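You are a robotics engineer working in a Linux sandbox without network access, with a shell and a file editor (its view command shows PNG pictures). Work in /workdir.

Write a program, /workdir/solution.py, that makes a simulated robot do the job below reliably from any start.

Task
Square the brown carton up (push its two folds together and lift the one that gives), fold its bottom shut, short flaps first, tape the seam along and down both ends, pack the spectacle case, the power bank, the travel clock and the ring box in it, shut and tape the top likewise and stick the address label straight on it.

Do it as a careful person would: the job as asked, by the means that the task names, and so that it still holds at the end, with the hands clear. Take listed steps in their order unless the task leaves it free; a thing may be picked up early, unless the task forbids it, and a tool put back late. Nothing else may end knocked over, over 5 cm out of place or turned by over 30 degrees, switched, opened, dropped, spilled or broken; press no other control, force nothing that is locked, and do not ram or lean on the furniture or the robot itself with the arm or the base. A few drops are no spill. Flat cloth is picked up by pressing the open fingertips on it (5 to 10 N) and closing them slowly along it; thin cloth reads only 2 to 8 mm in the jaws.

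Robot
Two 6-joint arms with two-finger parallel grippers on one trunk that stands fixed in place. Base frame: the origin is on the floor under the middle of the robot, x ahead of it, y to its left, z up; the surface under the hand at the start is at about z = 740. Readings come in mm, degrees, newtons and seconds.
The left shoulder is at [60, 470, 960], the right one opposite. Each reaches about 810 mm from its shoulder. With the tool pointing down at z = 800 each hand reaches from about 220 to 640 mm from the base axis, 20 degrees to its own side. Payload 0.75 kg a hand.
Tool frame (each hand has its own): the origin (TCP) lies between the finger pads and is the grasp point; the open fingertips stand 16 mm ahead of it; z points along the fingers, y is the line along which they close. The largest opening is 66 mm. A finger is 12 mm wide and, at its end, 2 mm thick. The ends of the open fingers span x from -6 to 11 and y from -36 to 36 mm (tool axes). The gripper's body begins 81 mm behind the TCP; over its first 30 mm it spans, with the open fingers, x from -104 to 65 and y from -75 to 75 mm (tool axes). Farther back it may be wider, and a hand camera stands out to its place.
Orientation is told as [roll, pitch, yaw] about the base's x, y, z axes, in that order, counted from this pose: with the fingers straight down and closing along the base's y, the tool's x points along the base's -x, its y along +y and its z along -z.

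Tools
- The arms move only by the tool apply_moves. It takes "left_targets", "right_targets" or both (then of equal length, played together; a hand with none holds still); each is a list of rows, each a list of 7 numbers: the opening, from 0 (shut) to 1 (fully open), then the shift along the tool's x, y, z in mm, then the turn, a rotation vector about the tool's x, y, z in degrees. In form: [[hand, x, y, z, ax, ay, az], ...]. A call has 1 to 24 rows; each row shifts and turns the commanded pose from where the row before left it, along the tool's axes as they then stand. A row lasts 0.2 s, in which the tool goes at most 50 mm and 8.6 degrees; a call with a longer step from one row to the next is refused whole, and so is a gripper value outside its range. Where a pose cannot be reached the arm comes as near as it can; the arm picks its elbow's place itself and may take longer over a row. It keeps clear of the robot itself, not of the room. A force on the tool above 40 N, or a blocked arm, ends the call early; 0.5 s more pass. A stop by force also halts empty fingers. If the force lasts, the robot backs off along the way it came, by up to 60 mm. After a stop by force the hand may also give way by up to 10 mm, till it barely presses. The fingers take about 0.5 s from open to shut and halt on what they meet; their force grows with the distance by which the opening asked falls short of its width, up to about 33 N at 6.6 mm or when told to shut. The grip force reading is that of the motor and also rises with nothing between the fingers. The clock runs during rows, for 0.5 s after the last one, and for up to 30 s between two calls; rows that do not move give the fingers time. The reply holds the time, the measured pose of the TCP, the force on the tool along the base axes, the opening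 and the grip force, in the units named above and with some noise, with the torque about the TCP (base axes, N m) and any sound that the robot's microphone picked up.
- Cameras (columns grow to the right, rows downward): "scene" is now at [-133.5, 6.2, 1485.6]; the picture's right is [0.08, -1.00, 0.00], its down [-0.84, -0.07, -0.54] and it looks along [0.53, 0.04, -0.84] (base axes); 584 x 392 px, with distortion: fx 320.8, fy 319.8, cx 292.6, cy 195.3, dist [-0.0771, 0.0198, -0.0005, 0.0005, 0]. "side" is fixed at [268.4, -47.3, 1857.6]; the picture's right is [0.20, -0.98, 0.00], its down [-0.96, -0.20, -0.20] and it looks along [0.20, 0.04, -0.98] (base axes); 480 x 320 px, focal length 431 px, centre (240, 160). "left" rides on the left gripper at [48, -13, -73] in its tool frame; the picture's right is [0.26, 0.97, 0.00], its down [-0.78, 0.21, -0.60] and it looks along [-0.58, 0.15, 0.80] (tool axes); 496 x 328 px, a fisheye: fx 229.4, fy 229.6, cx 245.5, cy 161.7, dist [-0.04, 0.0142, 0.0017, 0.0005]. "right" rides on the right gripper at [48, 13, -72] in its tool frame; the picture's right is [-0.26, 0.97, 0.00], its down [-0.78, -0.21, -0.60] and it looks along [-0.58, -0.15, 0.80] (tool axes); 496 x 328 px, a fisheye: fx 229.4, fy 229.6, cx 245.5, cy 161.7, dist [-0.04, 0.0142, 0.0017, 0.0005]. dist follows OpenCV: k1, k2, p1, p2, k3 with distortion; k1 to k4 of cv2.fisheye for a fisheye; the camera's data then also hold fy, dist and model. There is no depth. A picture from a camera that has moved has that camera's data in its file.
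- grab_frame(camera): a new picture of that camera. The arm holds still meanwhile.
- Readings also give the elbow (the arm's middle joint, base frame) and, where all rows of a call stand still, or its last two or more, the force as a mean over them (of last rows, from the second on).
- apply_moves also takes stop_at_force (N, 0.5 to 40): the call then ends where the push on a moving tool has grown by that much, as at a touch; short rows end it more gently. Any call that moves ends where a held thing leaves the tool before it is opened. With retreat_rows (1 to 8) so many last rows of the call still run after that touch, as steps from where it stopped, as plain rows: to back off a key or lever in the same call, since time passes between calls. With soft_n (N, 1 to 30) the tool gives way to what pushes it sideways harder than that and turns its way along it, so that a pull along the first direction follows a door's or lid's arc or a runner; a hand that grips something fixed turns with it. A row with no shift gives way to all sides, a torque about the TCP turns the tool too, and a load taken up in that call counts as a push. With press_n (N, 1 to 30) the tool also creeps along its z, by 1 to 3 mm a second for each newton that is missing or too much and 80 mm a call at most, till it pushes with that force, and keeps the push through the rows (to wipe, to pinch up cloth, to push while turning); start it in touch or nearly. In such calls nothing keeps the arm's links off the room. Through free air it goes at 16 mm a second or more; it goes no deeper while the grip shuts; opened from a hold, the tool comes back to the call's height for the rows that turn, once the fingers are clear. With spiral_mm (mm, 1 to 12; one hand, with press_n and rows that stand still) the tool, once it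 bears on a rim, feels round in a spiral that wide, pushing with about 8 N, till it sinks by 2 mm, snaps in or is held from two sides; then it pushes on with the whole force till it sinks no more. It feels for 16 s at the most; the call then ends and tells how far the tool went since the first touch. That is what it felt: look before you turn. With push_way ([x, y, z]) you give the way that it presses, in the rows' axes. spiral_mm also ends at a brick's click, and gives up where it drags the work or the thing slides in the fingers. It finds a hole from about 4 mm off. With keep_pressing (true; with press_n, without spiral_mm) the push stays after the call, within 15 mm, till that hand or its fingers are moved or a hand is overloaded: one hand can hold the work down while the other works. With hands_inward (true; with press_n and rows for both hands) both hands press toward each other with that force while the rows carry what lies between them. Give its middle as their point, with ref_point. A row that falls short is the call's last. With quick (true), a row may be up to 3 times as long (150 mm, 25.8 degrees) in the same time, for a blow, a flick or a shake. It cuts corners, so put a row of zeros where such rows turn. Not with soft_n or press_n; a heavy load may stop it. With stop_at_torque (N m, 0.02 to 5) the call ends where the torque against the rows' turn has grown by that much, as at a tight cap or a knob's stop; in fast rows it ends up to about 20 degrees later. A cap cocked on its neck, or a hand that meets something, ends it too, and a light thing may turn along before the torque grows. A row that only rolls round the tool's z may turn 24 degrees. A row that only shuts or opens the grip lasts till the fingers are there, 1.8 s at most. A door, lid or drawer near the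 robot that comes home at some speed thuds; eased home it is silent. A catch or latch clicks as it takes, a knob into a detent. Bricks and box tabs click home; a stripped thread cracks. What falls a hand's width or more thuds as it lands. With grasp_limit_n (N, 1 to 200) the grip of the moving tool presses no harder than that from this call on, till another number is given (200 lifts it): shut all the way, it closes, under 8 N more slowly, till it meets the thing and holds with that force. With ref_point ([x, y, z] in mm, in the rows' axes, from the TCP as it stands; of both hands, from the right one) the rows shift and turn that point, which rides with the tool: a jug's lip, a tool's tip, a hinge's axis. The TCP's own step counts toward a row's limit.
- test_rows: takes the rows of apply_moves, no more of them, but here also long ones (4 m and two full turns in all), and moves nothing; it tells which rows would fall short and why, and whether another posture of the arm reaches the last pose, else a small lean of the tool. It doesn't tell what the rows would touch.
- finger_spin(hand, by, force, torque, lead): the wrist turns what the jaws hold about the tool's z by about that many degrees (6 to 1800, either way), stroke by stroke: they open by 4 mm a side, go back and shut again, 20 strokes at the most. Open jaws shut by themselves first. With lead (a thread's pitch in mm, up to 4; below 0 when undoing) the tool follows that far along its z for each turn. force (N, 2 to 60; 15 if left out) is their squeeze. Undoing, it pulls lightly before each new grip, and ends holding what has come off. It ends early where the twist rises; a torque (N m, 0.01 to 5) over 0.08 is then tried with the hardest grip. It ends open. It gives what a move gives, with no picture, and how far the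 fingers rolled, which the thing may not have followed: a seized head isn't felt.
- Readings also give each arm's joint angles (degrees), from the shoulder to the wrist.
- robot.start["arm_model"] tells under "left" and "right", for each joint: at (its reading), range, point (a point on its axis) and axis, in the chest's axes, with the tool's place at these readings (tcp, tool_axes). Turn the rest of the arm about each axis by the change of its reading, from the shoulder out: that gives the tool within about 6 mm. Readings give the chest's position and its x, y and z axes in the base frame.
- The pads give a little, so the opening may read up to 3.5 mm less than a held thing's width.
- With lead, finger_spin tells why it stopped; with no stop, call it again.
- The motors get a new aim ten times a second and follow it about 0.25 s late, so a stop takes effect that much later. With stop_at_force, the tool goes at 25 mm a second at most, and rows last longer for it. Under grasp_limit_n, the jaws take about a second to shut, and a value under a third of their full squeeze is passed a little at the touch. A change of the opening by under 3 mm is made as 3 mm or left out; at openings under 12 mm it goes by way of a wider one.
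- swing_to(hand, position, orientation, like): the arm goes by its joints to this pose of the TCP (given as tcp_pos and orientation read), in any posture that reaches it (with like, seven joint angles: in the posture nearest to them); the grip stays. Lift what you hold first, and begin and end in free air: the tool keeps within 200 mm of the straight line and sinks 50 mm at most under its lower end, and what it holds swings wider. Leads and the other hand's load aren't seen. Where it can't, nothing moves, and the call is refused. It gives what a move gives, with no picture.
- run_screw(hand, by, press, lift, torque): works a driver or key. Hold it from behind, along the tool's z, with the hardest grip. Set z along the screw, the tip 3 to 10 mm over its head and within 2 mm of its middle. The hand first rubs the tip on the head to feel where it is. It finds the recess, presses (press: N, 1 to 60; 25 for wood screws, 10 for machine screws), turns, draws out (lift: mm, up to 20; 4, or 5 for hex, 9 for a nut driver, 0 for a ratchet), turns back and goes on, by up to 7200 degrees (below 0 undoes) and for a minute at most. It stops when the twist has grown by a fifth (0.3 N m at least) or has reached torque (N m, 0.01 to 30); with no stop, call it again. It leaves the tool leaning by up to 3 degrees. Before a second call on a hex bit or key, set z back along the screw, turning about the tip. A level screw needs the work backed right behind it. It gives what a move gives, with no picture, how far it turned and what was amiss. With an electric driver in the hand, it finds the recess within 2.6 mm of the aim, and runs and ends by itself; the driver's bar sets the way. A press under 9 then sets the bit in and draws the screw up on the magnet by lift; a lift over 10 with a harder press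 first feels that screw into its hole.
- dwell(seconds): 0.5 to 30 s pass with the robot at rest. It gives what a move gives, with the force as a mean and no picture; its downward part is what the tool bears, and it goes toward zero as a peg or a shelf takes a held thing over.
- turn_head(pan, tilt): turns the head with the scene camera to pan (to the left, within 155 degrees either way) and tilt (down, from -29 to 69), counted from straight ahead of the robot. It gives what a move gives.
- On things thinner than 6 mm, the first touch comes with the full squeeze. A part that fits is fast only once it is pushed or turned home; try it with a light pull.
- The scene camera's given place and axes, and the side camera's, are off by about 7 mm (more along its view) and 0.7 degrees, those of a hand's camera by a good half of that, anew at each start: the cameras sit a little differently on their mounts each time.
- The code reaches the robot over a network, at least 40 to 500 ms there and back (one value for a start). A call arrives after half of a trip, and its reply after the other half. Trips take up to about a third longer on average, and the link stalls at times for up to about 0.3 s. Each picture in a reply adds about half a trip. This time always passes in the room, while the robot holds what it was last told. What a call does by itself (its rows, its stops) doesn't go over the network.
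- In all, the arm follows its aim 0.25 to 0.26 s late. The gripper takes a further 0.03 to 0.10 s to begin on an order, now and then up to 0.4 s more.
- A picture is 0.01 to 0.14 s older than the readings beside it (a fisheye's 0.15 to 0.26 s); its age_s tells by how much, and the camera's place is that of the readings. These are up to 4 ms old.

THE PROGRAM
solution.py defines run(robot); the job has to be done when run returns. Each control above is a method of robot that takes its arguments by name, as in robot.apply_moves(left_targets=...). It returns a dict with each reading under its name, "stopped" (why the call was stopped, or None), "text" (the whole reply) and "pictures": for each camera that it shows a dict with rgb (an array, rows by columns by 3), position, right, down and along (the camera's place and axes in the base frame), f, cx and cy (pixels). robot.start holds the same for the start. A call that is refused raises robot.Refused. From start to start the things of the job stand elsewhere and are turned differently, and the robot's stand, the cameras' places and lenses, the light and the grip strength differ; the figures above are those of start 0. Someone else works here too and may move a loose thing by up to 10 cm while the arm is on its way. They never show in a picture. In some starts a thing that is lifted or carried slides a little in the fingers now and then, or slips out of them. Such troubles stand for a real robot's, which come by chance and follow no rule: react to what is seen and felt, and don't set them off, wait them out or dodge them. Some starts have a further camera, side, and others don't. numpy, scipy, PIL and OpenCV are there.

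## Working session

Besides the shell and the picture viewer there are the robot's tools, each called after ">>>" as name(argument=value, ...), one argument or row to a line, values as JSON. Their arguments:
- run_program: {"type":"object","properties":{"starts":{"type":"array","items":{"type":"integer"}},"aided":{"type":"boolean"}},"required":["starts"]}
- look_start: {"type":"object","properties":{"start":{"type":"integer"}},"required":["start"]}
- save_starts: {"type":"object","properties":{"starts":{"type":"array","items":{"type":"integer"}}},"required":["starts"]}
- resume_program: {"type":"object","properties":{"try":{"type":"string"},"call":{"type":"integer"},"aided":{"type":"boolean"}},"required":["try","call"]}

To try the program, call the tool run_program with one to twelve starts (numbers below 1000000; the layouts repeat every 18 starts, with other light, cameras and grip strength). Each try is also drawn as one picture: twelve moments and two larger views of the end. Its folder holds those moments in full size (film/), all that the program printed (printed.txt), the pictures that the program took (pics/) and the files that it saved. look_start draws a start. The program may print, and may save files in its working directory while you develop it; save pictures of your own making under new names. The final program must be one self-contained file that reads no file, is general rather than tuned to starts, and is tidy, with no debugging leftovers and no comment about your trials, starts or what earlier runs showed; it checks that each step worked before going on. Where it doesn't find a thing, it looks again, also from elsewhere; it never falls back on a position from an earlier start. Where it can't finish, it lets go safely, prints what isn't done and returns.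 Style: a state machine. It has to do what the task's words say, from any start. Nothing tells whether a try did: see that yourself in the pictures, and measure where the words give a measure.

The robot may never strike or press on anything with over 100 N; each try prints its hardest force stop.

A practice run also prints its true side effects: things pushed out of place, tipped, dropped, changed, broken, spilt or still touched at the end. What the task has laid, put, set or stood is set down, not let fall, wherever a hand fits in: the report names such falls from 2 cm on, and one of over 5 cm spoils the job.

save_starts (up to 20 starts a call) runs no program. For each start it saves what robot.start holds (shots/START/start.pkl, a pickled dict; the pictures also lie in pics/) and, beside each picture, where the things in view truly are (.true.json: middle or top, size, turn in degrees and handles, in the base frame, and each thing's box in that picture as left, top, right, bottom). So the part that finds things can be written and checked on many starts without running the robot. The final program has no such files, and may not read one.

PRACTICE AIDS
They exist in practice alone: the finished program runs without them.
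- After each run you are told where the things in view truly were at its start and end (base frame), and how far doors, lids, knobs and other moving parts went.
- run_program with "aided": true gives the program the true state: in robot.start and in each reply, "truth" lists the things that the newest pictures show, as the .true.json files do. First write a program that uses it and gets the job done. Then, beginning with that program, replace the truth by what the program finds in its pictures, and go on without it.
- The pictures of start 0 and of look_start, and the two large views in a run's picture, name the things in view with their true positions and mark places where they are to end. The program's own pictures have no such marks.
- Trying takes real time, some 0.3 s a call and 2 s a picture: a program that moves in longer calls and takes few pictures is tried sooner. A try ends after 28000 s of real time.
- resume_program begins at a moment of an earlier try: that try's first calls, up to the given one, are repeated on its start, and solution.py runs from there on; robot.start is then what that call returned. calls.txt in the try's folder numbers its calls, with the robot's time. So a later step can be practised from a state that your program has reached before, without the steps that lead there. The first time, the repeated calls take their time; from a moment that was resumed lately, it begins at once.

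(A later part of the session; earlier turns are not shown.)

```bash
cd /workdir; cat src/kin.py src/cam.py src/see.py
```

```text
import collections
import math
import re
import cv2
import numpy as np
from scipy.optimize import least_squares
from scipy.spatial.transform import Rotation

X, Y, Z = np.eye(3)
DOWN = np.diag([-1.0, 1.0, -1.0])
SIDE = {"left": 1.0, "right": -1.0}


def vec(*v):
    return np.array(v, float)


def unit(v):
    return np.asarray(v, float) / max(np.linalg.norm(v), 1e-12)


def rot(axis, degrees):
    return cv2.Rodrigues(unit(axis) * math.radians(degrees))[0]


def rotvec(R):
    return np.degrees(Rotation.from_matrix(R).as_rotvec())


def from_rotvec(v):
    return cv2.Rodrigues(np.radians(np.asarray(v, float)))[0]


def pose(p, R=None):
    T = np.eye(4)
    T[:3, 3] = p
    if R is not None:
        T[:3, :3] = R
    return T


def inv(T):
    return pose(-T[:3, :3].T @ T[:3, 3], T[:3, :3].T)


def apply(T, p):
    return np.asarray(p, float) @ T[:3, :3].T + T[:3, 3]


def from_rpy(rpy):
    return rot(Z, rpy[2]) @ rot(Y, rpy[1]) @ rot(X, rpy[0]) @ DOWN


def to_rpy(R):
    return Rotation.from_matrix(R @ DOWN.T).as_euler("xyz", degrees=True)


def aim(z, y):
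    """Tool axes with the fingers along z, closing as nearly along y as can be."""
    z = unit(z)
    y = unit(np.asarray(y, float) - z * np.dot(y, z))
    return np.column_stack([np.cross(y, z), y, z])


def blend(A, B, s):
    R = A[:3, :3] @ from_rotvec(s * rotvec(A[:3, :3].T @ B[:3, :3]))
    return pose(A[:3, 3] + s * (B[:3, 3] - A[:3, 3]), R)


def distance(A, B):
    """Millimetres between two poses, a degree counting as four."""
    return max(np.linalg.norm(A[:3, 3] - B[:3, 3]), 4 * np.linalg.norm(rotvec(A[:3, :3].T @ B[:3, :3])))


def sincos(degrees):
    return math.sin(math.radians(degrees)), math.cos(math.radians(degrees))


def shifted(T, by):
    return pose(T[:3, 3] + by, T[:3, :3])


def wrap(a, period=360.0):
    return (a + period / 2) % period - period / 2


UPPER, FORE, HAND = vec(59.55, 0, 300.0), 300.0, 199.8
LOW = vec(-175, -104, 2, -175, -105, -175)
HIGH = vec(175, 70, 178, 175, 126, 175)
FLANGE = np.column_stack([-Z, Y, X])


class Kinematics:
    """One arm; joints are waist, shoulder, elbow, forearm roll, wrist pitch, wrist roll."""

    def __init__(self, name, error=(0, 0, 0, 0, 0)):
        self.shoulder = vec(60, 470 * SIDE[name], 960) + error[:3]
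        self.tilt = from_rotvec((*error[3:], 0))
        s = -SIDE[name]
        self.sign = vec(s, 1, 1, s, 1, s)

    def chain(self, q):
        a = np.asarray(q) * self.sign
        R1 = self.tilt @ rot(Z, a[0])
        R2 = R1 @ rot(Y, a[1])
        R3 = R2 @ rot(Y, a[2] - 90)
        R4 = R3 @ rot(X, a[3])
        R5 = R4 @ rot(Y, a[4])
        R6 = R5 @ rot(X, a[5])
        elbow = self.shoulder + R2 @ UPPER
        wrist = elbow + FORE * R3[:, 0]
        points = [self.shoulder, self.shoulder, elbow, wrist, wrist, wrist]
        axes = np.array([R1[:, 2], R1[:, 1], R1[:, 1], R3[:, 0], R4[:, 1], R5[:, 0]]) * self.sign[:, None]
        return pose(wrist + HAND * R6[:, 0], R6 @ FLANGE), points, axes

    def fk(self, q):
        return self.chain(q)[0]

    def jacobian(self, q):
        T, points, axes = self.chain(q)
        return np.vstack([np.cross(axes, T[:3, 3] - np.array(points)).T, axes.T])

    def effort(self, q, loads):
        """The joint torques that bear the arm itself and these forces, given with their places on the tool."""
        T, points, axes = self.chain(q)
        acting = [(apply(T, (-5, 0, -110)), 8.3 * Z, 6), ((points[2] + points[3]) / 2, 8.8 * Z, 3),
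                  ((points[1] + points[2]) / 2, 7.8 * Z, 2)] + [(apply(T, p), force, 6) for p, force in loads]
        return sum((np.cross(p - np.array(points), force) * axes).sum(1) * (np.arange(6) < joints)
                   for p, force, joints in acting) / 1000

    def ik(self, T, near):
        """The elbow-up joints nearest to near, and by how many mm the wrist is out of reach."""
        w = (T[:3, 3] - HAND * T[:3, 2] - self.shoulder) @ self.tilt
        a0 = math.degrees(math.atan2(w[1], w[0]))
        r, L = math.hypot(w[0], w[1]), np.linalg.norm(UPPER)
        d = math.hypot(r, w[2])
        short = max(0.0, d - (L + FORE - 3))
        d -= short
        lift = math.atan2(w[2], r) + math.acos(np.clip((L * L + d * d - FORE ** 2) / (2 * L * d), -1, 1))
        inner = math.acos(np.clip((L * L + FORE ** 2 - d * d) / (2 * L * FORE), -1, 1))
        lean = math.degrees(math.atan2(UPPER[0], UPPER[2]))
        a1 = 90 - math.degrees(lift) - lean
        a2 = 180 - math.degrees(inner) + lean
        M = (self.tilt @ rot(Z, a0) @ rot(Y, a1 + a2 - 90)).T @ T[:3, :3] @ FLANGE.T
        a4 = math.degrees(math.acos(np.clip(M[0, 0], -1, 1)))
        a3 = math.degrees(math.atan2(M[1, 0], -M[2, 0]))
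        a5 = math.degrees(math.atan2(M[0, 1], M[0, 2]))
        options = [vec(a0, a1, a2, a3, a4, a5), vec(a0, a1, a2, a3 + 180, -a4, a5 + 180)]
        options = [near + wrap(o * self.sign - near) for o in options]
        return min(options, key=lambda o: np.abs(o - near).sum()), short

    def lifted(self, q, up, back):
        """These joints with the wrist raised and drawn toward the shoulder."""
        T, joints, _ = self.chain(q)
        out = unit((joints[3] - self.shoulder) * vec(1, 1, 0))
        raised = self.ik(shifted(T, up * Z - back * out), q)[0]
        return np.r_[raised[:2], max(raised[2], 30), q[3:]]

    def room(self, q, T):
        """How far, in degrees or mm, these joints are from a limit, full stretch or a straight wrist."""
        reach = np.linalg.norm(UPPER) + FORE - np.linalg.norm(T[:3, 3] - HAND * T[:3, 2] - self.shoulder)
        return min(reach, abs(q[4]), *(q - LOW), *(HIGH - q))

    def follow(self, q, path):
        """The least room on the way through these poses, starting from the joints q."""
        least = self.room(q, path[0])
        for A, B in zip(path, path[1:]):
            for T in (blend(A, B, s) for s in np.linspace(0, 1, 2 + int(distance(A, B) / 30))[1:]):
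                q = self.ik(T, q)[0]
                least = min(least, self.room(q, T))
        return least

    def plan(self, path, near=None):
        """The joints to begin a path with, the wrist bent whichever way suits it, and their least room."""
        q = wrap(self.ik(path[0], vec(0, 0, 90, 0, 90, 0))[0])
        options = [(o, self.follow(o, path)) for o in (q, wrap(vec(*q[:3], q[3] + 180, -q[4], q[5] + 180)))]
        near = q if near is None else near
        return max(options, key=lambda o: min(o[1], 12) + o[1] / 1000 - np.abs(o[0] - near).sum() / 100
                   - 3 * (o[0][4] * near[4] < 0))
class Picture:
    """A camera picture with its lens and its place in the base frame."""

    def __init__(self, data):
        self.rgb = np.asarray(data["rgb"])
        axes = np.column_stack([data["right"], data["down"], data["along"]])
        u, _, v = np.linalg.svd(axes)
        self.T = pose(data["position"], u @ v)
        self.focal = vec(data["f"], data.get("fy", data["f"]))
        self.centre = vec(data["cx"], data["cy"])
        self.dist = np.asarray(data.get("dist", np.zeros(5)), float)
        self.fisheye = data.get("model") == "fisheye"
        self.size = vec(self.rgb.shape[1], self.rgb.shape[0])
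        self.clear = np.zeros(self.rgb.shape[:2], np.float32)
        self.clear[2:-2, 2:-2] = 1
        if self.fisheye:
            v, u = np.indices(self.clear.shape)
            self.clear[np.hypot(u - self.centre[0], v - self.centre[1]) > 0.485 * self.size[0]] = 0

    def shows(self, pixels):
        u, v = np.round(np.clip(pixels, 0, self.size - 1)).astype(int).T
        return self.clear[v, u] > 0

    def project(self, points, T=None):
        c = apply(inv(self.T if T is None else T), np.atleast_2d(points))
        k = self.dist
        if self.fisheye:
            r = np.maximum(np.hypot(c[..., 0], c[..., 1]), 1e-9)
            t = np.minimum(np.arctan2(r, c[..., 2]), 1.8)
            t2 = t * t
            xy = c[..., :2] * (t * (1 + t2 * (k[0] + t2 * (k[1] + t2 * (k[2] + t2 * k[3])))) / r)[..., None]
        else:
            x, y = np.moveaxis(np.clip(c[..., :2] / np.maximum(c[..., 2:], 1e-3), -3, 3), -1, 0)
            r2 = x * x + y * y
            g = 1 + r2 * (k[0] + r2 * (k[1] + r2 * k[4]))
            xy = np.stack([x * g + 2 * k[2] * x * y + k[3] * (r2 + 2 * x * x),
                           y * g + k[2] * (r2 + 2 * y * y) + 2 * k[3] * x * y], -1)
        return xy * self.focal + self.centre

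    def rays(self, pixels):
        xy = ((np.atleast_2d(pixels) - self.centre) / self.focal).astype(float)
        if self.fisheye:
            d = np.maximum(np.linalg.norm(xy, axis=1), 1e-9)
            t, k = d.copy(), self.dist
            for _ in range(8):
                t2 = t * t
                t = d / (1 + t2 * (k[0] + t2 * (k[1] + t2 * (k[2] + t2 * k[3]))))
            c = np.column_stack([xy * (np.sin(t) / d)[:, None], np.cos(t)])
        else:
            xy = cv2.undistortPoints(xy[:, None], np.eye(3), self.dist)[:, 0]
            c = np.column_stack([xy, np.ones(len(xy))])
            c /= np.linalg.norm(c, axis=1)[:, None]
        return c @ self.T[:3, :3].T

    def on_level(self, pixels, z):
        d = self.rays(pixels)
        return self.T[:3, 3] + d * ((z - self.T[2, 3]) / np.minimum(d[:, 2], -1e-3))[:, None]
CORNERS = np.array([(x, y, z) for x in (-1, 1) for y in (-1, 1) for z in (-1, 1)], float)
EDGES = [(k, np.insert(vec(a, b), k, 0)) for k in range(3) for a in (-1, 1) for b in (-1, 1)]


def carton_plates(shear=90.0, bottom=(0, 0, 0, 0), top=(0, 0, 0, 0)):
    """The carton as boxes: x along the seam, z toward its top; flaps go front, left, back, right."""
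    sn, cs = sincos(shear)
    slant = vec(-cs, sn, 0) * 85
    folds = [-120 * X - slant, 120 * X - slant, 120 * X + slant, -120 * X + slant]
    plates = []
    for i in range(4):
        a, b = folds[i], folds[(i + 1) % 4]
        along, length, height = unit(b - a), np.linalg.norm(b - a) / 2, 47.0 if i % 2 else 50.5
        wall = pose((a + b) / 2 + 2 * np.cross(along, Z), np.column_stack([along, np.cross(Z, along), Z]))
        plates.append((wall, vec(length, 2, height)))
        for end, angle in ((-1, bottom[i]), (1, top[i])):
            hinge = wall @ pose(end * height * Z, rot(X, -end * angle))
            plates.append((hinge @ pose(end * 43 * Z), vec(length - FLAP_INSET[i % 2], 2, 42.5)))
    return plates


FLAP_INSET = (1.0, 4.0)


def placed(T, boxes):
    return [(T @ F, half) for F, half in boxes]


def depth(boxes, eye, rays):
    """How far each ray goes to the nearest of the boxes."""
    F = np.array([b[0] for b in boxes])
    half = np.array([b[1] for b in boxes])[:, None]
    origin = np.einsum("bi,bij->bj", eye - F[:, :3, 3], F[:, :3, :3])[:, None]
    d = rays @ F[:, :3, :3]
    d = 1 / np.where(np.abs(d) < 1e-9, 1e-9, d)
    near = (-origin * d - half * np.abs(d)).max(2)
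    far = (-origin * d + half * np.abs(d)).min(2)
    return np.where((near <= far) & (far > 0), near, np.inf).min(0)


def outline(picture, boxes, spacing=7.0):
    """Points of the boxes' outline: each one's box, place in that box, pixel and outward normal."""
    eye = picture.T[:3, 3]
    owner, local, world, ahead, middle = [], [], [], [], []
    for i, (F, half) in enumerate(boxes):
        view = apply(inv(F), eye)
        for k, corner in EDGES:
            if np.delete(corner * view > half, k).sum() != 1:
                continue
            count = int(2 * half[k] * picture.focal[0] / np.linalg.norm(view - corner * half) / spacing)
            p = corner * half + np.outer((np.arange(count) + 0.5) * 2 / max(count, 1) - 1, np.eye(3)[k] * half)
            owner += [i] * count
            local.append(p)
            world.append(apply(F, p))
            ahead.append(world[-1] + F[:3, k])
            middle.append(apply(F, p * np.eye(3)[k]))
    local, world, ahead, middle = map(np.vstack, (local, world, ahead, middle))
    if not len(local):
        return np.zeros(0, int), local, local[:, :2], local[:, :2]
    pixel = picture.project(world)
    normal = (picture.project(ahead) - pixel)[:, ::-1] * (1, -1)
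    normal /= np.maximum(np.linalg.norm(normal, axis=1), 1e-9)[:, None]
    inward = picture.project(world + 0.05 * (middle - world)) - pixel
    normal *= -np.sign((normal * inward).sum(1))[:, None]
    keep = picture.shows(pixel) & (world[:, 2] > 738)
    for out in (0.15, 2.5):
        keep &= np.isinf(depth(boxes, eye, picture.rays(pixel + out * normal)))
    return np.array(owner)[keep], local[keep], pixel[keep], normal[keep]


def sample(image, pixels):
    pixels = pixels.astype(np.float32)
    return cv2.remap(image, pixels[..., 0], pixels[..., 1], cv2.INTER_LINEAR, borderMode=cv2.BORDER_REPLICATE)


def find_edges(picture, likeness, pixel, normal, reach):
    """Along each normal, where the thing's colour ends, and how clearly."""
    steps = np.arange(-reach - 5, reach + 5.01, 0.5)
    line = pixel[:, None] + steps[:, None] * normal[:, None]
    beside = (normal[:, ::-1] * (1, -1))[:, None]
    like, colour = (sum(sample(image, line + s * beside) for s in (-2, -1, 0, 1, 2)) / 5
                    for image in (likeness, picture.rgb.astype(np.float32)))
    kernel = np.r_[np.linspace(0.5, 1, 8), 0, -np.linspace(1, 0.5, 8)]
    step = cv2.filter2D(like, -1, kernel[None] / kernel[:8].sum()) * (np.abs(steps) <= reach)
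    step *= cv2.erode(sample(picture.clear, line), np.ones((1, 11))) > 0.5
    best = (step * (1 - 0.3 * (steps / (reach + 1)) ** 2)).argmax(1).clip(10, len(steps) - 11)
    rows = np.arange(len(pixel))[:, None]
    near = colour[rows, best[:, None] + np.arange(-6, 7)]
    contrast = near[:, :2].mean(1) - near[:, -2:].mean(1)
    share = ((near - near[:, -2:].mean(1)[:, None]) @ contrast[..., None])[..., 0]
    share = np.clip(share / np.maximum((contrast ** 2).sum(1), 1)[:, None], -0.1, 1.1)
    return steps[best] + (share.sum(1) - 6.5) * 0.5, step[rows[:, 0], best]


def tint(picture):
    """Redness, yellowness and lightness as logarithms, on which the light has little bearing."""
    c = np.log(cv2.GaussianBlur(picture.rgb.astype(np.float32), (0, 0), 0.7) + 6)
    return np.dstack([c[..., 0] - c[..., 1], c[..., 1] - c[..., 2], c.mean(2)])


def ramp(value, low, high):
    return np.clip((value - low) / (high - low), 0, 1).astype(np.float32)


def prism(frame, radius, half, pairs=8):
    """A cylinder about the frame's z as boxes."""
    side = radius * math.tan(math.pi / 2 / pairs)
    return [(frame @ pose((0, 0, 0), rot(Z, 180 * k / pairs)), vec(radius, side, half)) for k in range(pairs)]


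def finger_points(width, side):
    y = width / 2
    return vec(*[(x, side * (y + out), z) for z, xs, outs in (
        (17, (-6, 9), (0, 3)), (-50, (-28, 28), (0, 30)), (-68, (-28, 28), (0, 34))) for x in xs for out in outs])


def hide(picture, points, margin=3):
    """Marks the hull of these points as showing nothing of use."""
    points = np.vstack([points, (points[:, None] + points[None]).reshape(-1, 3) / 2])
    points = points[apply(inv(picture.T), points)[:, 2] > 5]
    if len(points) > 2:
        hull = cv2.convexHull(np.round(picture.project(points)).clip(-3000, 3000).astype(np.int32))
        cv2.fillConvexPoly(picture.clear, hull, 0)
        cv2.polylines(picture.clear, [hull], True, 0, 2 * margin + 1)


def nudge(x):
    return pose(x[:3], from_rotvec(x[3:6]))


class Fit:
    """Fits a model's outline to views; model(x) gives its boxes and the cameras' poses, or None for those.

    A view is a picture, how like the thing each of its pixels is and, if only some boxes are so, their numbers.
    """

    def __init__(self, model, views, start, spread, reaches=(12, 6, 3, 3), extra=lambda x: []):
        self.model, self.views, self.extra = model, views, extra
        self.x, spread = vec(*start), vec(*spread)
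        prior = self.x.copy()
        for reach in reaches:
            self.measure(reach)
            base = self.misses(self.x)
            J = np.column_stack([(self.misses(self.x + 0.02 * d) - base) / 0.02 for d in np.diag(spread)])
            step = np.zeros(len(spread))
            for scale in np.geomspace(reach / 2, max(0.5, reach / 8), 6):
                weight = 2 / (1 + ((base + J @ step) / scale) ** 2) / max(1.0, scale) ** 2
                H = J.T @ (J * weight[:, None]) + np.eye(len(spread))
                step = np.linalg.solve(H, (prior - self.x) / spread - J.T @ (weight * base))
            self.x += step * spread
        self.doubt = spread * np.sqrt(np.diag(np.linalg.inv(H)))
        self.errors = self.misses(self.x)
        self.agreed = int((np.abs(self.errors) < 1.2).sum())
        self.share = self.agreed / max(self.expected, 1)

    def measure(self, reach):
        boxes, cameras = self.model(self.x)
        self.marks, self.expected = [], 0
        for i, (picture, likeness, *chosen) in enumerate(self.views):
            picture.T = picture.T if cameras is None else cameras[i]
            parts = np.array(chosen or range(len(boxes)))
            owner, local, pixel, normal = outline(picture, [boxes[k] for k in parts], 7.0 if picture.fisheye else 4.0)
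            owner = parts[owner]
            offset, step = find_edges(picture, likeness, pixel, normal, reach) if len(owner) else (owner, owner)
            keep = step > 0.35
            self.expected += (step != 0).sum()
            self.marks.append((owner[keep], local[keep], (pixel + offset[:, None] * normal)[keep], normal[keep]))

    def misses(self, x):
        boxes, cameras = self.model(x)
        frames = np.array([F for F, _ in boxes])
        misses = [self.extra(x)]
        for i, (owner, local, pixel, normal) in enumerate(self.marks):
            points = np.einsum("nij,nj->ni", frames[owner, :3, :3], local) + frames[owner, :3, 3]
            seen = self.views[i][0].project(points, None if cameras is None else cameras[i])
            misses.append(((seen - pixel) * normal).sum(1))
        return np.concatenate(misses)


def search(view, boxes, centre, reach, turn, step=8.0):
    """The shift in x and y and the turn about centre that lay the boxes' outline best on a picture."""
    picture, likeness = view
    owner, local, pixel, normal = outline(picture, boxes, 6.0)
    if not len(owner):
        return np.zeros(3)
    eye, frames = picture.T[:3, 3], np.array([F for F, _ in boxes])
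    world = np.einsum("nij,nj->ni", frames[owner, :3, :3], local) + frames[owner, :3, 3]
    far = np.linalg.norm(world - eye, axis=1)[:, None]
    margin = step * picture.focal[0] / far
    sides = np.array([eye + far * picture.rays(pixel + s * margin * normal) for s in (-1, 1)]) - centre
    line = np.arange(-(reach // step), reach // step + 1) * step
    shifts = np.array([(x, y, 0) for x in line for y in line if math.hypot(x, y) <= reach])
    best = []
    for angle in np.linspace(-turn, turn, 1 + 2 * int(turn / 5)):
        pixels = picture.project(centre + (sides @ rot(Z, angle).T)[:, None] + shifts[:, None])
        step_up = sample(likeness, pixels[0]) - sample(likeness, pixels[1])
        shown = sample(picture.clear, pixels[0]) * sample(picture.clear, pixels[1])
        score = (step_up * shown).mean(1) - np.linalg.norm(shifts, axis=1) / 2000 - abs(angle) / 1000
        best.append((score.max(), *shifts[score.argmax(), :2], angle))
    return vec(*max(best)[1:])
```

```bash
cd /workdir; cat src/arm.py
```

```text
GIVE = vec(0.38, 0.187, 0.105, 0.6, 0.55, 2.0)
PLAY = vec(0.15, 0.55, 0.24, 0.09, 0.16, 0.17)
RUB = vec(0.08, 0.068, 0.037, 0.1, 0.1, 0.2)
OPENING = 66.0
TICK = 0.2
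PARK = vec(5, -8, 92)
REST = vec(-10, -20, 80, 0, 90, 0)
HAND_POINTS = np.array([(x, y * side, z) for side in (-1, 1) for x, y, z in (
    (0, 35, 16), (-28, 55, -50), (26, 55, -50), (-25, 75, -81), (25, 75, -81), (-25, 75, -105), (25, 75, -105),
    (65, 25, -73), (65, 25, -95), (-104, 25, -95), (-104, 25, -145), (-28, 28, -200), (28, 28, -200))], float)


def gap(points, frame, half):
    """How far points lie outside a box; negative inside it."""
    beyond = np.abs((points - frame[:3, 3]) @ frame[:3, :3]) - half
    return np.linalg.norm(np.maximum(beyond, 0), axis=1) + np.minimum(beyond.max(1), 0)


class Failed(Exception):
    """A step did not work out."""


class Arm:
    """One arm in true coordinates: its commands allow for the joints' offsets, sag and friction."""

    def __init__(self, name, reply):
        self.name = name
        self.kin = self.nominal = Kinematics(name)
        self.offset, self.mount = np.zeros(6), np.eye(4)
        self.read(reply)
        self.grip = round(self.width / OPENING, 2)
        self.push = np.zeros(3)
        self.carry()
        self.anchor()

    def read(self, reply):
        n = self.name
        self.sensed = pose(reply[n + "_tcp_pos"], from_rpy(reply[n + "_orientation"]))
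        self.angles = np.delete(reply[n + "_joint angles"], 2)
        self.q = self.angles + self.offset
        self.T = self.kin.fk(self.q) @ inv(self.nominal.fk(self.angles)) @ self.sensed
        self.width = reply[n + "_width"]
        self.force = vec(*reply.get(n + "_mean force", reply[n + "_contact_force"]))

    def carry(self, weight=0.0, middle=(0, 0, 0), held=(), contact=(0, 0, 16)):
        """Notes what the hand holds: its weight and middle, its parts' corners and where it touches the work."""
        self.weight, self.middle, self.held, self.contact = weight, vec(*middle), list(held), vec(*contact)

    def anchor(self, command=None):
        """Starts anew from a known command, or from the likely one where a stop has changed it."""
        self.sure = command is not None
        sag = GIVE * self.kin.effort(self.q, [(self.middle, self.weight * Z)])
        self.command = command.copy() if self.sure else self.nominal.fk(self.angles + sag)
        self.goal, self.q_goal, self.still = self.T.copy(), self.q.copy(), 0
        self.load, self.trim, self.lead = np.zeros(3), np.zeros(6), np.zeros(6)
        self.bent = self.nominal.ik(self.command, self.angles)[0] + self.offset

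    def adjust(self, errors):
        """Takes over the errors of the six joints, of the camera's mount and of the arm's base."""
        change = errors[:6] - self.offset
        self.offset, self.mount, self.kin = errors[:6], nudge(errors[6:12]), Kinematics(self.name, errors[12:17])
        self.q, self.q_goal, self.bent = self.q + change, self.q_goal + change, self.bent + change
        self.T, self.goal = self.kin.fk(self.q), self.kin.fk(self.q_goal)

    def lag(self):
        return self.goal[:3, 3] - self.T[:3, 3]

    def row(self, goal, grip):
        if goal.ndim == 1:
            q, short, goal = goal, 0, self.kin.fk(goal)
        else:
            q, short = self.kin.ik(goal, self.q_goal)
        if (short > 1 or (q < LOW).any() or (q > HIGH).any()) and not self.__dict__.get('warned'): print('LIMIT', self.name, q, round(short))
        self.warned = short > 1 or (q < LOW).any() or (q > HIGH).any()
        change = self.push - self.load
        self.load = self.load + change * min(1.0, 5.0 / max(np.linalg.norm(change), 1e-9))
        torque = self.kin.effort(q, [(self.middle, self.weight * Z), (self.contact, self.load)])
        bent, band = q + GIVE * torque + self.trim, PLAY + RUB * np.abs(torque)
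        self.still = self.still + 1 if np.abs(bent - self.bent).max() < 1e-3 else 0
        self.lead = np.clip(self.lead + 6 * (bent - self.bent) / band, -1, 1) * (self.still < 2)
        self.goal, self.q_goal, self.bent, self.grip = goal, q, bent, grip
        step = inv(self.command) @ self.nominal.fk(bent + self.lead * band - self.offset)
        shift, turn = step[:3, 3], rotvec(step[:3, :3])
        scale = min(1.0, 49.5 / max(np.linalg.norm(shift), 1e-9), 8.5 / max(np.linalg.norm(turn), 1e-9))
        self.command = self.command @ pose(shift * scale, from_rotvec(turn * scale))
        return [float(v) for v in (grip, *(shift * scale), *(turn * scale))]

    def correct(self):
        self.trim += np.clip(0.7 * (self.q_goal - self.kin.ik(self.T, self.q)[0]), -1, 1)


class Body:
    """Both arms and the cameras."""

    def __init__(self, robot):
        self.robot = robot
        self.arms = {name: Arm(name, robot.start) for name in SIDE}
        self.left, self.right = self.arms["left"], self.arms["right"]
        self.head, self.card, self.heard = np.eye(4), {}, []
        self.obstacles = {"deck": (pose((0, 0, 733)), vec(180, 700, 100)),
                          "wall": (pose((0, -840, 1000)), vec(1000, 200, 600)),
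                          "leaflet": (pose((815, 0, 840)), vec(100, 200, 200)),
                          "goods": (pose((500, 420, 675)), vec(250, 250, 100)),
                          "tools": (pose((550, -500, 715)), vec(250, 230, 100))}

    def update(self, reply):
        for arm in self.arms.values():
            arm.read(reply)
        self.heard += re.findall(r"\w+", " ".join(re.findall("^heard:(.*)", reply["text"], re.M)))
        return reply

    def wait(self, seconds):
        self.update(self.robot.dwell(seconds=seconds))

    def look(self, camera):
        """A new picture, with the camera's corrected place and the arms blanked out."""
        if camera in self.arms:
            self.wait(0.5)
        picture = Picture(self.robot.grab_frame(camera=camera)["pictures"][camera])
        picture.camera, picture.given = camera, picture.T
        if camera in self.arms:
            arm = self.arms[camera]
            picture.angles = arm.angles
            picture.given = inv(arm.nominal.fk(arm.angles)) @ picture.T
            picture.T = arm.kin.fk(arm.q) @ picture.given @ arm.mount
        else:
            picture.T = picture.T @ self.head
        for arm in self.arms.values():
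            T, joints, _ = arm.kin.chain(arm.q)
            for side in (-1, 1):
                hide(picture, apply(T, finger_points(arm.width, side)), 7 if arm.name == camera else 3)
            for part in arm.held:
                hide(picture, apply(T, part))
            if arm.name != camera:
                hide(picture, apply(T, HAND_POINTS[HAND_POINTS[:, 2] < -60]))
                for a, b in (joints[1:3], joints[2:4]):
                    for p in np.linspace(a, b, 5):
                        hide(picture, p + 42 * CORNERS)
        return picture

    def peer(self, name, eye, target):
        """A picture of a target that a hand's camera takes from eye."""
        way, lens = unit(np.subtract(target, eye)), aim((-0.45, 0.13 * SIDE[name], 0.88), Y)
        turns = [rot(way, roll) @ aim(way, X) @ lens.T for roll in range(0, 360, 20)]
        poses = [pose(eye - R @ (48, -13 * SIDE[name], -72.5), R) for R in turns]
        self.travel(grip={name: 1}, **{name: max(poses, key=lambda T: min(self.rate(name, [T], ()), 20) - T[2, 2])})
        return self.look(name)

    def seek(self, what, name, see):
        """What see finds in the head's picture or, failing that, in those of a hand over its side of the table."""
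        found = see(self.look("scene"))
        for x, y in ((300, 380), (420, 250), (420, 480)):
            if found is None:
                found = see(self.peer(name, vec(x, y * SIDE[name], 1180), (x + 120, y * SIDE[name], 740)))
        if found is None:
            raise Failed("the %s is not in sight" % what)
        return found

    def play(self, steps, knocks=1, **options):
        """Runs lists of (pose, grip) for one arm or both; False where a stop that was asked for ended them."""
        count = max(len(s) for s in steps.values())
        steps = {name: s + s[-1:] * (count - len(s)) for name, s in steps.items()}
        for first in range(0, count, 24):
            rows = {name + "_targets": [self.arms[name].row(*step) for step in s[first:first + 24]]
                    for name, s in steps.items()}
            reply = self.update(self.robot.apply_moves(**rows, **options))
            if not reply["stopped"]:
                continue
            print(self.robot.n, reply["stopped"][11:95])
            row = re.search(r"row (\d+)", reply["stopped"])
            done = min(first + (int(row.group(1)) if row else 1), count) - 1
            rest = {name: steps[name][done:] if name in steps else [(arm.goal, arm.grip)]
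                    for name, arm in self.arms.items()}
            for arm in self.arms.values():
                arm.anchor()
            if "stop_at_force" in options:
                return False
            return self.resume(rest, knocks)
        return True

    def resume(self, steps, knocks):
        """Goes on gently after a knock that has left the hands close to their way."""
        for name, rest in steps.items():
            arm, (goal, grip) = self.arms[name], rest[0]
            goal = arm.kin.fk(goal) if goal.ndim == 1 else goal
            if not knocks or distance(arm.T, goal) > 30:
                self.left.push = self.right.push = np.zeros(3)
                raise Failed("an arm was stopped")
            steps[name] = [(blend(arm.T, goal, s), grip) for s in np.linspace(0, 1, 12)] + rest + rest[-1:] * 2
        return self.play(steps, knocks - 1)

    def opening(self, name, grip):
        grip = grip.get(name) if isinstance(grip, dict) else grip
        return self.arms[name].grip if grip is None else grip

    def move(self, speed=120.0, turn=30.0, rest=2, grip=None, settle=0, **paths):
        """Moves the named arms together through their poses."""
        options = {k: paths.pop(k) for k in list(paths) if k not in SIDE}
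        paths = {n: [self.arms[n].goal] + (list(p) if isinstance(p, list) else [p]) for n, p in paths.items()}
        legs = max(len(p) for p in paths.values())
        paths = {n: p + p[-1:] * (legs - len(p)) for n, p in paths.items()}
        times = [0.0]
        for i in range(1, legs):
            times.append(times[-1] + max(1e-3, *(max(
                np.linalg.norm(p[i][:3, 3] - p[i - 1][:3, 3]) / speed,
                np.linalg.norm(rotvec(p[i - 1][:3, :3].T @ p[i][:3, :3])) / turn) for p in paths.values())))
        count = int(math.ceil(times[-1] / TICK))
        where = np.interp(np.arange(1, count + 1) / count * times[-1], times, np.arange(legs))
        steps = {}
        for n, p in paths.items():
            g = self.opening(n, grip)
            poses = [blend(p[min(int(w), legs - 2)], p[min(int(w), legs - 2) + 1], w - min(int(w), legs - 2))
                     for w in where]
            steps[n] = [(T, g) for T in poses + poses[-1:] * rest]
        done = self.play(steps, **options)
        if done and settle:
            self.settle(*paths, within=settle)
        return done

    def travel(self, rate=50.0, grip=None, settle=0, **paths):
        """Takes the named arms to where their paths begin, in postures that suit the whole paths."""
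        ends = {}
        for n, path in paths.items():
            arm, path = self.arms[n], path if isinstance(path, list) else [path]
            ends[n], room = (path[0], 90) if path[0].ndim == 1 else arm.kin.plan(path, arm.q_goal)
            if room < 4: print('ROOM', n, room, ends[n])
            arm.trim[:] = 0
        flips = [n for n, q in ends.items() if q[4] * self.arms[n].q_goal[4] < 0]
        self.steer({n: np.r_[PARK, self.arms[n].q_goal[3:]] for n in flips}, rate, grip)
        for n in flips:
            self.swing(n, np.r_[PARK, ends[n][3:]])
        self.steer(ends, rate, grip)
        if settle:
            self.settle(*paths, within=settle)

    def steer(self, ends, rate, grip):
        routes = [self.route(self.arms[n], q) for n, q in ends.items()]
        for leg in zip(*routes):
            self.joints(dict(zip(ends, leg)), rate, grip)

    def route(self, arm, end):
        """The shortest of some joint paths by two waypoints that keeps off the obstacles."""
        start, checked = arm.q_goal, {}
        tips = [(arm.kin.fk(q), self.clearance(arm, q)) for q in (start, end)]

        def waypoints(q):
            lifted = [arm.kin.lifted(q, up, back) for up in (50, 110, 200) for back in (0, 90)]
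            return [q] + lifted + [np.r_[PARK, q[3:]]]

        def spare(a, b):
            key = a.tobytes() + b.tobytes()
            if key not in checked:
                stages = np.linspace(a, b, 2 + int(np.abs((a - b) * vec(3, 3, 2, 1, 1, 1)).max() / 8))
                checked[key] = min(self.clearance(arm, q) + 6 - min(
                    38, *(free + 0.25 * distance(T, arm.kin.fk(q)) for T, free in tips)) for q in stages)
            return checked[key]

        ways = [(a, b, end) for a in waypoints(start) for b in waypoints(end)]
        ways.sort(key=lambda w: sum(np.abs((a - b) * vec(2, 2, 1.6, 1, 1, 1)).max() + 10 * (a != b).any()
                                    for a, b in zip((start,) + w, w)))
        for way in ways:
            if all(spare(a, b) >= 0 for a, b in ((start, way[0]), way[1:], way[:2])):
                return way
        way = max(ways, key=lambda w: min(spare(a, b) for a, b in zip((start,) + w, w)))
        tight(self, arm, (start,) + way, spare)
        return way

    def rate(self, name, path, ignore=("carton",)):
        """The least room that an arm has on a path, from its joints' limits and from obstacles."""
        arm = self.arms[name]
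        q, room = arm.kin.plan(path)
        for T in path if room > 0 else ():
            q = arm.kin.ik(T, q)[0]
            room = min(room, self.clearance(arm, q, ignore) + 5)
        return room

    def clearance(self, arm, q, ignore=()):
        """The least distance from an arm with these joints to the things it has to keep off."""
        T, joints, axes = arm.kin.chain(q)
        forearm = np.linspace(joints[3], joints[2], 6) - 30 * Z
        behind_elbow = joints[2] + 100 * np.cross(unit(joints[2] - joints[1]), axes[1])
        points = np.vstack([apply(T, np.vstack([HAND_POINTS, *arm.held])), forearm, behind_elbow])
        gaps = [gap(points, *box).min() for key, box in self.obstacles.items() if key not in ignore]
        return min(gaps + [points[:, 2].min() - 740])

    def joints(self, ends, rate=50.0, grip=None):
        sweep = max(np.abs((q - self.arms[n].q_goal) * vec(2, 2, 1.6, 1, 1, 1)).max() for n, q in ends.items())
        turn = max(np.abs(q - self.arms[n].q_goal).sum() for n, q in ends.items())
        if sweep < 1:
            return
        shares = np.linspace(0, 1, int(math.ceil(max(sweep * 1.3, turn * 0.9) / rate / TICK)) + 2)[1:]
        steps = {}
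        for n, q in ends.items():
            arm = self.arms[n]
            stages = [arm.q_goal + s * (q - arm.q_goal) for s in shares]
            steps[n] = [(s, self.opening(n, grip)) for s in stages + stages[-1:] * 2]
        self.play(steps)
        for n, q in ends.items():
            if np.abs(self.arms[n].q - q).max() > 6:
                print('POSTURE', n, self.arms[n].q, q)
                self.swing(n, q)

    def swing(self, name, q):
        arm = self.arms[name]
        aimed = q + GIVE * arm.kin.effort(q, [(arm.middle, arm.weight * Z)]) - arm.offset
        T = arm.nominal.fk(aimed)
        reply = self.update(self.robot.swing_to(hand=name, position=T[:3, 3].tolist(),
                                                orientation=to_rpy(T[:3, :3]).tolist(),
                                                like=np.insert(aimed, 2, 0).tolist()))
        if reply["stopped"] or np.abs(arm.q - q).max() > 6:
            for each in self.arms.values():
                each.anchor()
            raise Failed("the %s arm did not reach its posture" % name)
        arm.anchor(T)
        arm.goal, arm.q_goal = arm.kin.fk(q), q.copy()

    def back_off(self):
        """Stops pushing and lifts the hands until they are clear of things."""
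        for arm in self.arms.values():
            arm.push = np.zeros(3)
        for _ in range(3):
            near = [arm for arm in self.arms.values() if self.clearance(arm, arm.q, ("wall",)) < 15]
            if near:
                self.joints({arm.name: arm.kin.lifted(arm.q_goal, 40, 0) for arm in near}, rate=15)

    def withdraw(self, *names):
        """Takes arms out of the way and out of the scene camera's view."""
        names = names or SIDE
        self.travel(**{name: REST for name in names})
        for name in names:
            if not self.arms[name].sure:
                self.swing(name, REST)

    def settle(self, *names, within=1.5):
        for _ in range(4):
            off = [self.arms[n] for n in names if np.linalg.norm(self.arms[n].lag()) > within]
            if not off:
                return
            for arm in off:
                arm.correct()
            self.play({arm.name: [(arm.goal, arm.grip)] * 3 for arm in off})

    def bear(self, most, **ways):
        """Pushes the harder along these ways, up to a force, the more the hands fall short of their poses."""
        for _ in range(4):
            short = {n: self.arms[n].lag() @ way for n, way in ways.items()}
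            if max(short.values()) < 2:
                return
            for n, way in ways.items():
                self.arms[n].push = self.arms[n].push + way * np.clip(0.7 * short[n], 0, most - self.arms[n].push @ way)
            self.move(rest=3, **{n: self.arms[n].goal for n in ways})

    def jaws(self, name, grip, rows=3, **options):
        self.play({name: [(self.arms[name].goal, grip)] * rows}, **options)
        return self.arms[name].width
```

```bash
cd /workdir; cat src/job.py src/main.py src/label.py src/gun.py
```

```text
class Job:
    """The state machine: each state is a method that does one step, checks it and names the next state."""

    BEGIN_AGAIN = {"tape": "take_gun", "lay_gun": "take_gun", "stow": "take_good"}

    def __init__(self, robot):
        self.body = Body(robot)
        self.carton = self.found = self.gun = self.packing = self.labelling = None
        self.taped, self.unpacked = False, list(GOODS)
        self.visits, self.mishaps = collections.Counter(), collections.Counter()
        self.undone = ["square the carton up", "fold the bottom shut", "tape the bottom",
                       *("pack the " + good.name for good in GOODS), "fold the top shut", "tape the top",
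                       "stick the label on straight"]

    def done(self, step):
        side = "bottom" if self.carton.stance == INVERTED else "top"
        self.undone = [other for other in self.undone if other != step.format(side)]

    def find(self, expected=None, **doubts):
        """Takes the hands away and looks for the carton."""
        self.carton = expected or self.carton
        self.body.obstacles["carton"] = self.carton.bounds()
        world(self.body, self.carton)
        self.body.withdraw()
        self.carton = see_carton(self.body, self.carton, **doubts)
        return self.carton

    def confirm(self):
        """Makes sure that the carton has stayed where it was while the hands came to it."""
        seen = see_carton(self.body, self.carton)
        if distance(seen.frame, self.carton.frame) > 14:
            self.carton = seen
            raise Failed("the carton was moved")

    def start(self):
        body = self.body
        body.robot.turn_head(pan=(0, 0, 12, -12)[self.mishaps["start"]], tilt=58 if self.mishaps["start"] else 50)
        body.obstacles["table"] = pose((500, 0, 770)), vec(500, 700, 60)
        body.joints({name: REST for name in SIDE})
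        for name in SIDE:
            body.swing(name, REST)
        flat = Carton(LYING, *calibrate(body), 2)
        del body.obstacles["table"]
        self.found = self.find(flat)
        return "square"

    def square(self):
        carton = self.carton
        if carton.shear > 78:
            self.done("square the carton up")
            return "stand"
        way = Squaring(self.body, carton, self.found, self.visits["square"] - 1)
        way.hover()
        self.confirm()
        self.find((crack if way.flat else bend)(self.body, way, REP(self)), shear=12)
        return "square"

    def move_carton(self, frames, end, result, least=-99):
        paths, room = plan_carry(self.body, frames, end)
        if room < least:
            return False
        self.body.travel(grip=1, **paths)
        self.confirm()
        carry(self.body, paths)
        self.find(result, shear=5)
        return True

    def stand(self):
        carton = self.carton
        if carton.stance == INVERTED:
            return "bench"
        there = np.linalg.norm(carton.x[:3] - OPEN_GROUND) < 25
        if not self.move_carton(stand_frames(carton, STAND), -1, Carton(INVERTED, *STAND, 90), -99 if there else 12):
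            self.move_carton(slide_frames(carton, OPEN_GROUND), -1, Carton(LYING, *OPEN_GROUND, carton.shear))
        return "stand"

    def bench(self):
        carton = self.carton
        if np.abs((carton.x[:3] - BENCH) / (14, 14, 3.5)).max() < 1:
            return "fold_short"
        self.move_carton(slide_frames(carton, BENCH), 1, Carton(carton.stance, *BENCH, carton.shear))
        return "bench"

    def fold_short(self):
        way = ShortFold(self.body, self.carton)
        way.hover()
        self.confirm()
        note('  short', way.fold(REP(self)).round(1))
        self.find(self.carton.with_flaps(0, 87), shear=3, flaps=3)
        return "fold_long"

    def fold_long(self):
        way = LongFold(self.body, self.carton)
        way.hover()
        self.confirm()
        note('  long', way.fold(REP(self)).round(1))
        self.find(self.carton.with_flaps(53, 88), shear=3, flaps=8)
        self.done("fold the {} shut")
        return "take_gun"

    def take_gun(self):
        place = take_gun(self.body)
        self.gun = place if self.gun is None else self.gun
        check_gun(self.body.right)
        return "lay_gun" if self.taped else "tape"

    def tape(self):
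        way = Taping(self.body, self.carton)
        way.hover()
        self.confirm()
        way.tape(); note('  heard', ''.join(w[0] for w in self.body.heard))
        self.carton, self.taped = self.carton.with_flaps(90, 90), True
        self.body.obstacles["carton"] = self.carton.bounds()
        self.body.withdraw("left")
        return "lay_gun"

    def lay_gun(self):
        lay_gun(self.body, self.gun)
        self.gun, self.taped = None, False
        return "check_tape"

    def check_tape(self):
        if not is_taped(self.body, self.find()):
            self.body.withdraw()
            return "take_gun"
        self.done("tape the {}")
        self.body.withdraw()
        return "flip" if self.carton.stance == INVERTED else "peel_label"

    def flip(self):
        if self.carton.stance == UPRIGHT:
            return "take_good"
        way = Flip(self.body, self.carton)
        way.hover()
        self.confirm()
        way.turn(REP(self))
        self.find(Carton(UPRIGHT, *PACKING), shear=1, flaps=3)
        return "flip"

    def take_good(self):
        body, (good, *others) = self.body, self.unpacked
        picture = body.look("scene")
        for other in others:
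            place = see_good(body, other, picture)
            if place is not None:
                body.obstacles[other.name] = other.lying(*place), other.half
        place = body.seek(good.name, "left", lambda picture: see_good(body, good, picture))
        body.obstacles[good.name] = good.lying(*place), good.half
        self.packing = Packing(body, good)
        self.packing.take(place, self.carton)
        del body.obstacles[good.name]
        return "stow"

    def stow(self):
        self.packing.hover(self.carton)
        self.confirm()
        self.packing.set_down(self.carton)
        self.done("pack the " + self.unpacked.pop(0).name)
        self.find()
        return "take_good" if self.unpacked else "bench"

    def peel_label(self):
        self.labelling = Labelling(self.body, self.carton)
        self.labelling.peel()
        return "lay_label"

    def lay_label(self):
        self.labelling.hover()
        self.labelling.lay()
        return "smooth_label"

    def smooth_label(self):
        if self.labelling.smooth() < 6:
            self.done("stick the label on straight")
        return None

    def recover(self, state):
        """Frees the hands after a step went wrong and names the state to go on with."""
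        body = self.body
        body.back_off()
        if has_gun(body.right) and self.gun is not None:
            body.withdraw("left")
            return state
        if state == "stow" and self.packing.holds():
            return state
        for name, arm in body.arms.items():
            arm.carry()
            body.jaws(name, 1)
        if state != "start":
            self.find(shear=12 if state == "square" else 3, flaps=5)
        return self.BEGIN_AGAIN.get(state, state)

    def leave(self):
        """Sets down what the hands still hold and takes them away."""
        if has_gun(self.body.right) and self.gun is not None:
            lay_gun(self.body, self.gun)
        self.body.withdraw()
def run(robot):
    job, state = begin(robot)
    troubled = False
    while state and job.mishaps[state] < 4 and job.visits[state] < 12:
        try:
            if troubled:
                state, troubled = job.recover(state), False
            job.visits[state] += 1
            state = getattr(job, state)()
            save(job, state)
        except (Failed, robot.Refused) as trouble:
            print("FAILED %s: %s" % (state, trouble), job.body.robot.n)
            job.mishaps[state] += 1
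            troubled = True
    try:
        job.leave()
    except (Failed, robot.Refused) as trouble:
        print("leaving: %s" % trouble)
    print("not done: " + ", ".join(job.undone) if job.undone else "done")
LABEL = [(np.eye(4), vec(57, 38, 0.3))]
FEEDER_HEIGHT = TABLE + 75
AT_FEEDER = (np.abs(PLAN - (620, -400)) < (220, 220)).all(2)


def label_view(body, picture):
    red, yellow, light = against_card(body, picture)
    return picture, ramp(light, 0.0, 0.3) * ramp(-red - yellow, 0.1, 0.3)


def label_lying(x, y, yaw, z=FEEDER_HEIGHT):
    return pose((x, y, z), rot(Z, yaw))


def see_label(body, picture, guess=None, z=FEEDER_HEIGHT):
    """Where the label lies at this height, as x, y and the way from its free end, or None."""
    view = label_view(body, picture)
    if guess is None:
        guess = locate(view, LABEL, z, range(-90, 90, 6), AT_FEEDER)[:3]
    reaches = (4, 3, 3) if picture.camera == "scene" else (24, 12, 6, 3)
    fit = Fit(lambda x: (placed(label_lying(*x, z), LABEL), None), [view], guess, (10, 10, 5), reaches)
    if fit.share < 0.8: print('  label', picture.camera, fit.x.round(1), '%.2f/%d' % (fit.share, fit.agreed))
    return fit.x if fit.share > 0.4 else None


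class Labelling:
    """The right hand peels the label off its feeder by the free end, rolls it on to the top and presses it down."""

    SPOT, LENGTH = pose((0, 44, 2.5), rot(Z, 180)), 99.0

    def __init__(self, body, carton):
        self.body, self.arm, self.spot, self.flip = body, body.right, carton.rim @ self.SPOT, 1

    def on(self, frame, dip=35, along=-43.0, back=0.0):
        """The hand with its fingertips at a place of the label, closing on its two faces."""
        return frame @ hand((along, 0, 0), slope(0, dip), self.flip * slope(0, dip - 90), (1, 0, 16 + back))

    def arc(self, angle, up=0.0):
        """The hand when the label's far end is on the carton and the label rises from there at this angle."""
        sn, cs = sincos(angle)
        return self.on(self.spot @ pose((self.LENGTH * (1 - cs), 0, self.LENGTH * sn + up)))

    def peel(self):
        body, arm = self.body, self.arm
        place = body.seek("label", "right", lambda picture: see_label(body, picture))
        rooms = {}
        for self.flip in (1, -1):
            rooms[self.flip] = min(arm.kin.plan([T])[1] for T in (self.on(label_lying(*place)), self.arc(10)))
        self.flip = max(rooms, key=rooms.get); note('  flips', rooms)
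        arm.carry()
        body.travel(grip={"right": 1}, right=[self.on(label_lying(*place), 55, -25, 100), self.on(label_lying(*place))])
        seen = see_label(body, body.look("right"), place)
        if seen is None or np.linalg.norm(seen - place) > 25:
            raise Failed("the label was moved")
        grip = self.on(label_lying(*seen))
        body.move(right=self.on(label_lying(*seen), back=35), grip=0.4, speed=60, settle=1.5)
        body.move(right=grip, speed=20, settle=1.2)
        body.jaws("right", 0, 5)
        body.move(right=shifted(grip, 90 * Z), speed=20)
        if see_label(body, body.look("right"), seen) is not None:
            raise Failed("the label stayed on its feeder")
        arm.carry(held=[apply(inv(self.on(np.eye(4), 0)), LABEL[0][1] * CORNERS)])

    def hover(self):
        self.body.travel(rate=35, right=[self.arc(46, 50), self.arc(10)])

    def lay(self):
        body = self.body
        body.move(right=self.arc(46, 15), speed=40, settle=1.5)
        body.move(right=[self.arc(angle) for angle in (46, 36, 24, 16, 9)], speed=15)
        self.arm.carry()
        body.jaws("right", 0.12, 4)
        body.move(right=shifted(self.arc(9), self.spot[:3, :3] @ (-35, 0, 2)), speed=15)
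        body.move(right=shifted(self.arm.goal, 70 * Z))

    def smooth(self):
        """Presses the label down from its far end to the near one and tells by how much it is askew."""
        body, spot = self.body, self.spot
        planned = vec(*spot[:2, 3], math.degrees(math.atan2(spot[1, 0], spot[0, 0])))
        seen = see_label(body, body.peer("right", apply(spot, (-60, 0, 190)), spot[:3, 3]), planned, spot[2, 3])
        if seen is None:
            raise Failed("the label is not on the carton")
        print('  laid', (seen - planned).round(1))
        tips = [self.on(label_lying(*seen, spot[2, 3]), 75, along) for along in (46, 23, 0, -23, -46)]
        body.travel(grip={"right": 0}, right=[shifted(tips[0], 40 * Z)] + tips)
        body.move(right=shifted(tips[0], 12 * Z), speed=50, settle=2)
        for tip in tips:
            body.move(right=[shifted(tip, by * Z) for by in (8, -7)], speed=12, rest=3); note('  press', self.arm.lag()[2].round(), self.arm.force[2].round())
            body.move(right=shifted(tip, 10 * Z), speed=30, rest=0)
        body.move(right=shifted(tips[-1], 70 * Z))
        return abs(seen[2] - planned[2])
GUN = ([(np.eye(4), vec(66, *half)) for half in ((11, 9), (9, 13), (5, 15))] + prism(pose((127, 27, 0)), 54, 25)
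       + prism(pose((127, 27, 24.5)), 38, 1))
GUN_PARTS = [vec((-64, 0, 0), (64, 0, 0)).repeat(8, 0) + 16 * np.tile(CORNERS, (2, 1)),
             vec(127, 27, 0) + CORNERS * (50, 50, 27), vec(210, -20, 0) + CORNERS * (34, 24, 29)]
ROLLER = vec(232, -31, 0)
GUN_GRIP = pose((45, 0, 0), aim((1, 0, -1), (0, -1, 0)))


def gun_views(body, picture):
    """The handle with the orange roll, and the red handle with the roll's hub."""
    red, yellow, _ = against_card(body, picture)
    return [(picture, ramp(red + yellow, -0.05, 0.25), *range(11)), (picture, ramp(red, 0.3, 0.55), 0, 1, 2, *range(11, 19))]


def gun_lying(x, y, yaw):
    return pose((x, y, TABLE + 29), rot(Z, yaw))


def see_gun(body, picture, guess=None):
    """Where the tape gun lies, as the middle of its handle and the way to its nose, or None."""
    views = gun_views(body, picture)
    if guess is None:
        red_parts = [(np.eye(4), vec(64, 11, 1))] + prism(pose((127, 27, 0)), 36, 1, 3)
        guess = locate(views[1][:2], red_parts, TABLE + 45, range(0, 360, 6), PLAN[..., 1] < 150)[:3]
    reaches = (8, 5, 3, 3) if picture.camera == "scene" else (24, 12, 6, 3)
    fit = Fit(lambda x: (placed(gun_lying(*x), GUN), None), views, guess, (10, 10, 5), reaches)
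    if fit.share < 0.6: print('  gun', picture.camera, fit.x.round(1), '%.2f/%d' % (fit.share, fit.agreed))
    return fit.x if fit.share > 0.33 else None


def hold_gun(arm, grasp):
    arm.grasp = grasp
    arm.carry(4, apply(grasp, (105, 8, 0)), [apply(grasp, part) for part in GUN_PARTS], apply(grasp, ROLLER))


def has_gun(arm):
    return arm.grip == 0 and 18 < arm.width < 27


def check_gun(arm):
    if not has_gun(arm):
        raise Failed("the tape gun is not in the hand")


def take_gun(body):
    """Grips the gun by its handle, lifts it and tells where it lay."""
    arm, place = body.right, body.seek("tape gun", "right", lambda picture: see_gun(body, picture))
    grip = gun_lying(*place) @ GUN_GRIP
    arm.carry()
    body.travel(grip={"right": 1}, right=[shifted(grip, 90 * Z), grip])
    for height, limit in ((90, 25), (45, 10)):
        body.move(right=shifted(grip, height * Z), speed=60)
        seen = see_gun(body, body.look("right"), place)
        if seen is None or np.linalg.norm(seen - place) > limit:
            raise Failed("the tape gun was moved")
        place, grip = seen, gun_lying(*seen) @ GUN_GRIP
    body.move(right=grip, speed=30, settle=1.5)
    body.jaws("right", 0, 6)
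    if has_gun(arm):
        hold_gun(arm, inv(GUN_GRIP))
        body.move(right=shifted(grip, 30 * Z), speed=25, rest=4)
    if has_gun(arm):
        body.move(right=shifted(grip, 120 * Z), speed=50)
    return place


def lay_gun(body, place):
    """Puts the gun back where it was taken."""
    arm = body.right
    body.travel(rate=35, right=[shifted(gun_lying(*place), by * Z) @ inv(arm.grasp) for by in (110, 0)])
    check_gun(arm)
    hold_gun(arm, see_held(body, arm, gun_views, GUN))
    down = gun_lying(*place) @ inv(arm.grasp)
    body.move(right=shifted(down, 16 * Z), speed=50, settle=2.5)
    check_gun(arm)
    body.move(right=shifted(down, -2 * Z), speed=8)
    arm.carry()
    body.jaws("right", arm.grip, 3)
    body.jaws("right", 0.8, 4)
    body.move(right=shifted(down, 90 * Z), speed=60)
```

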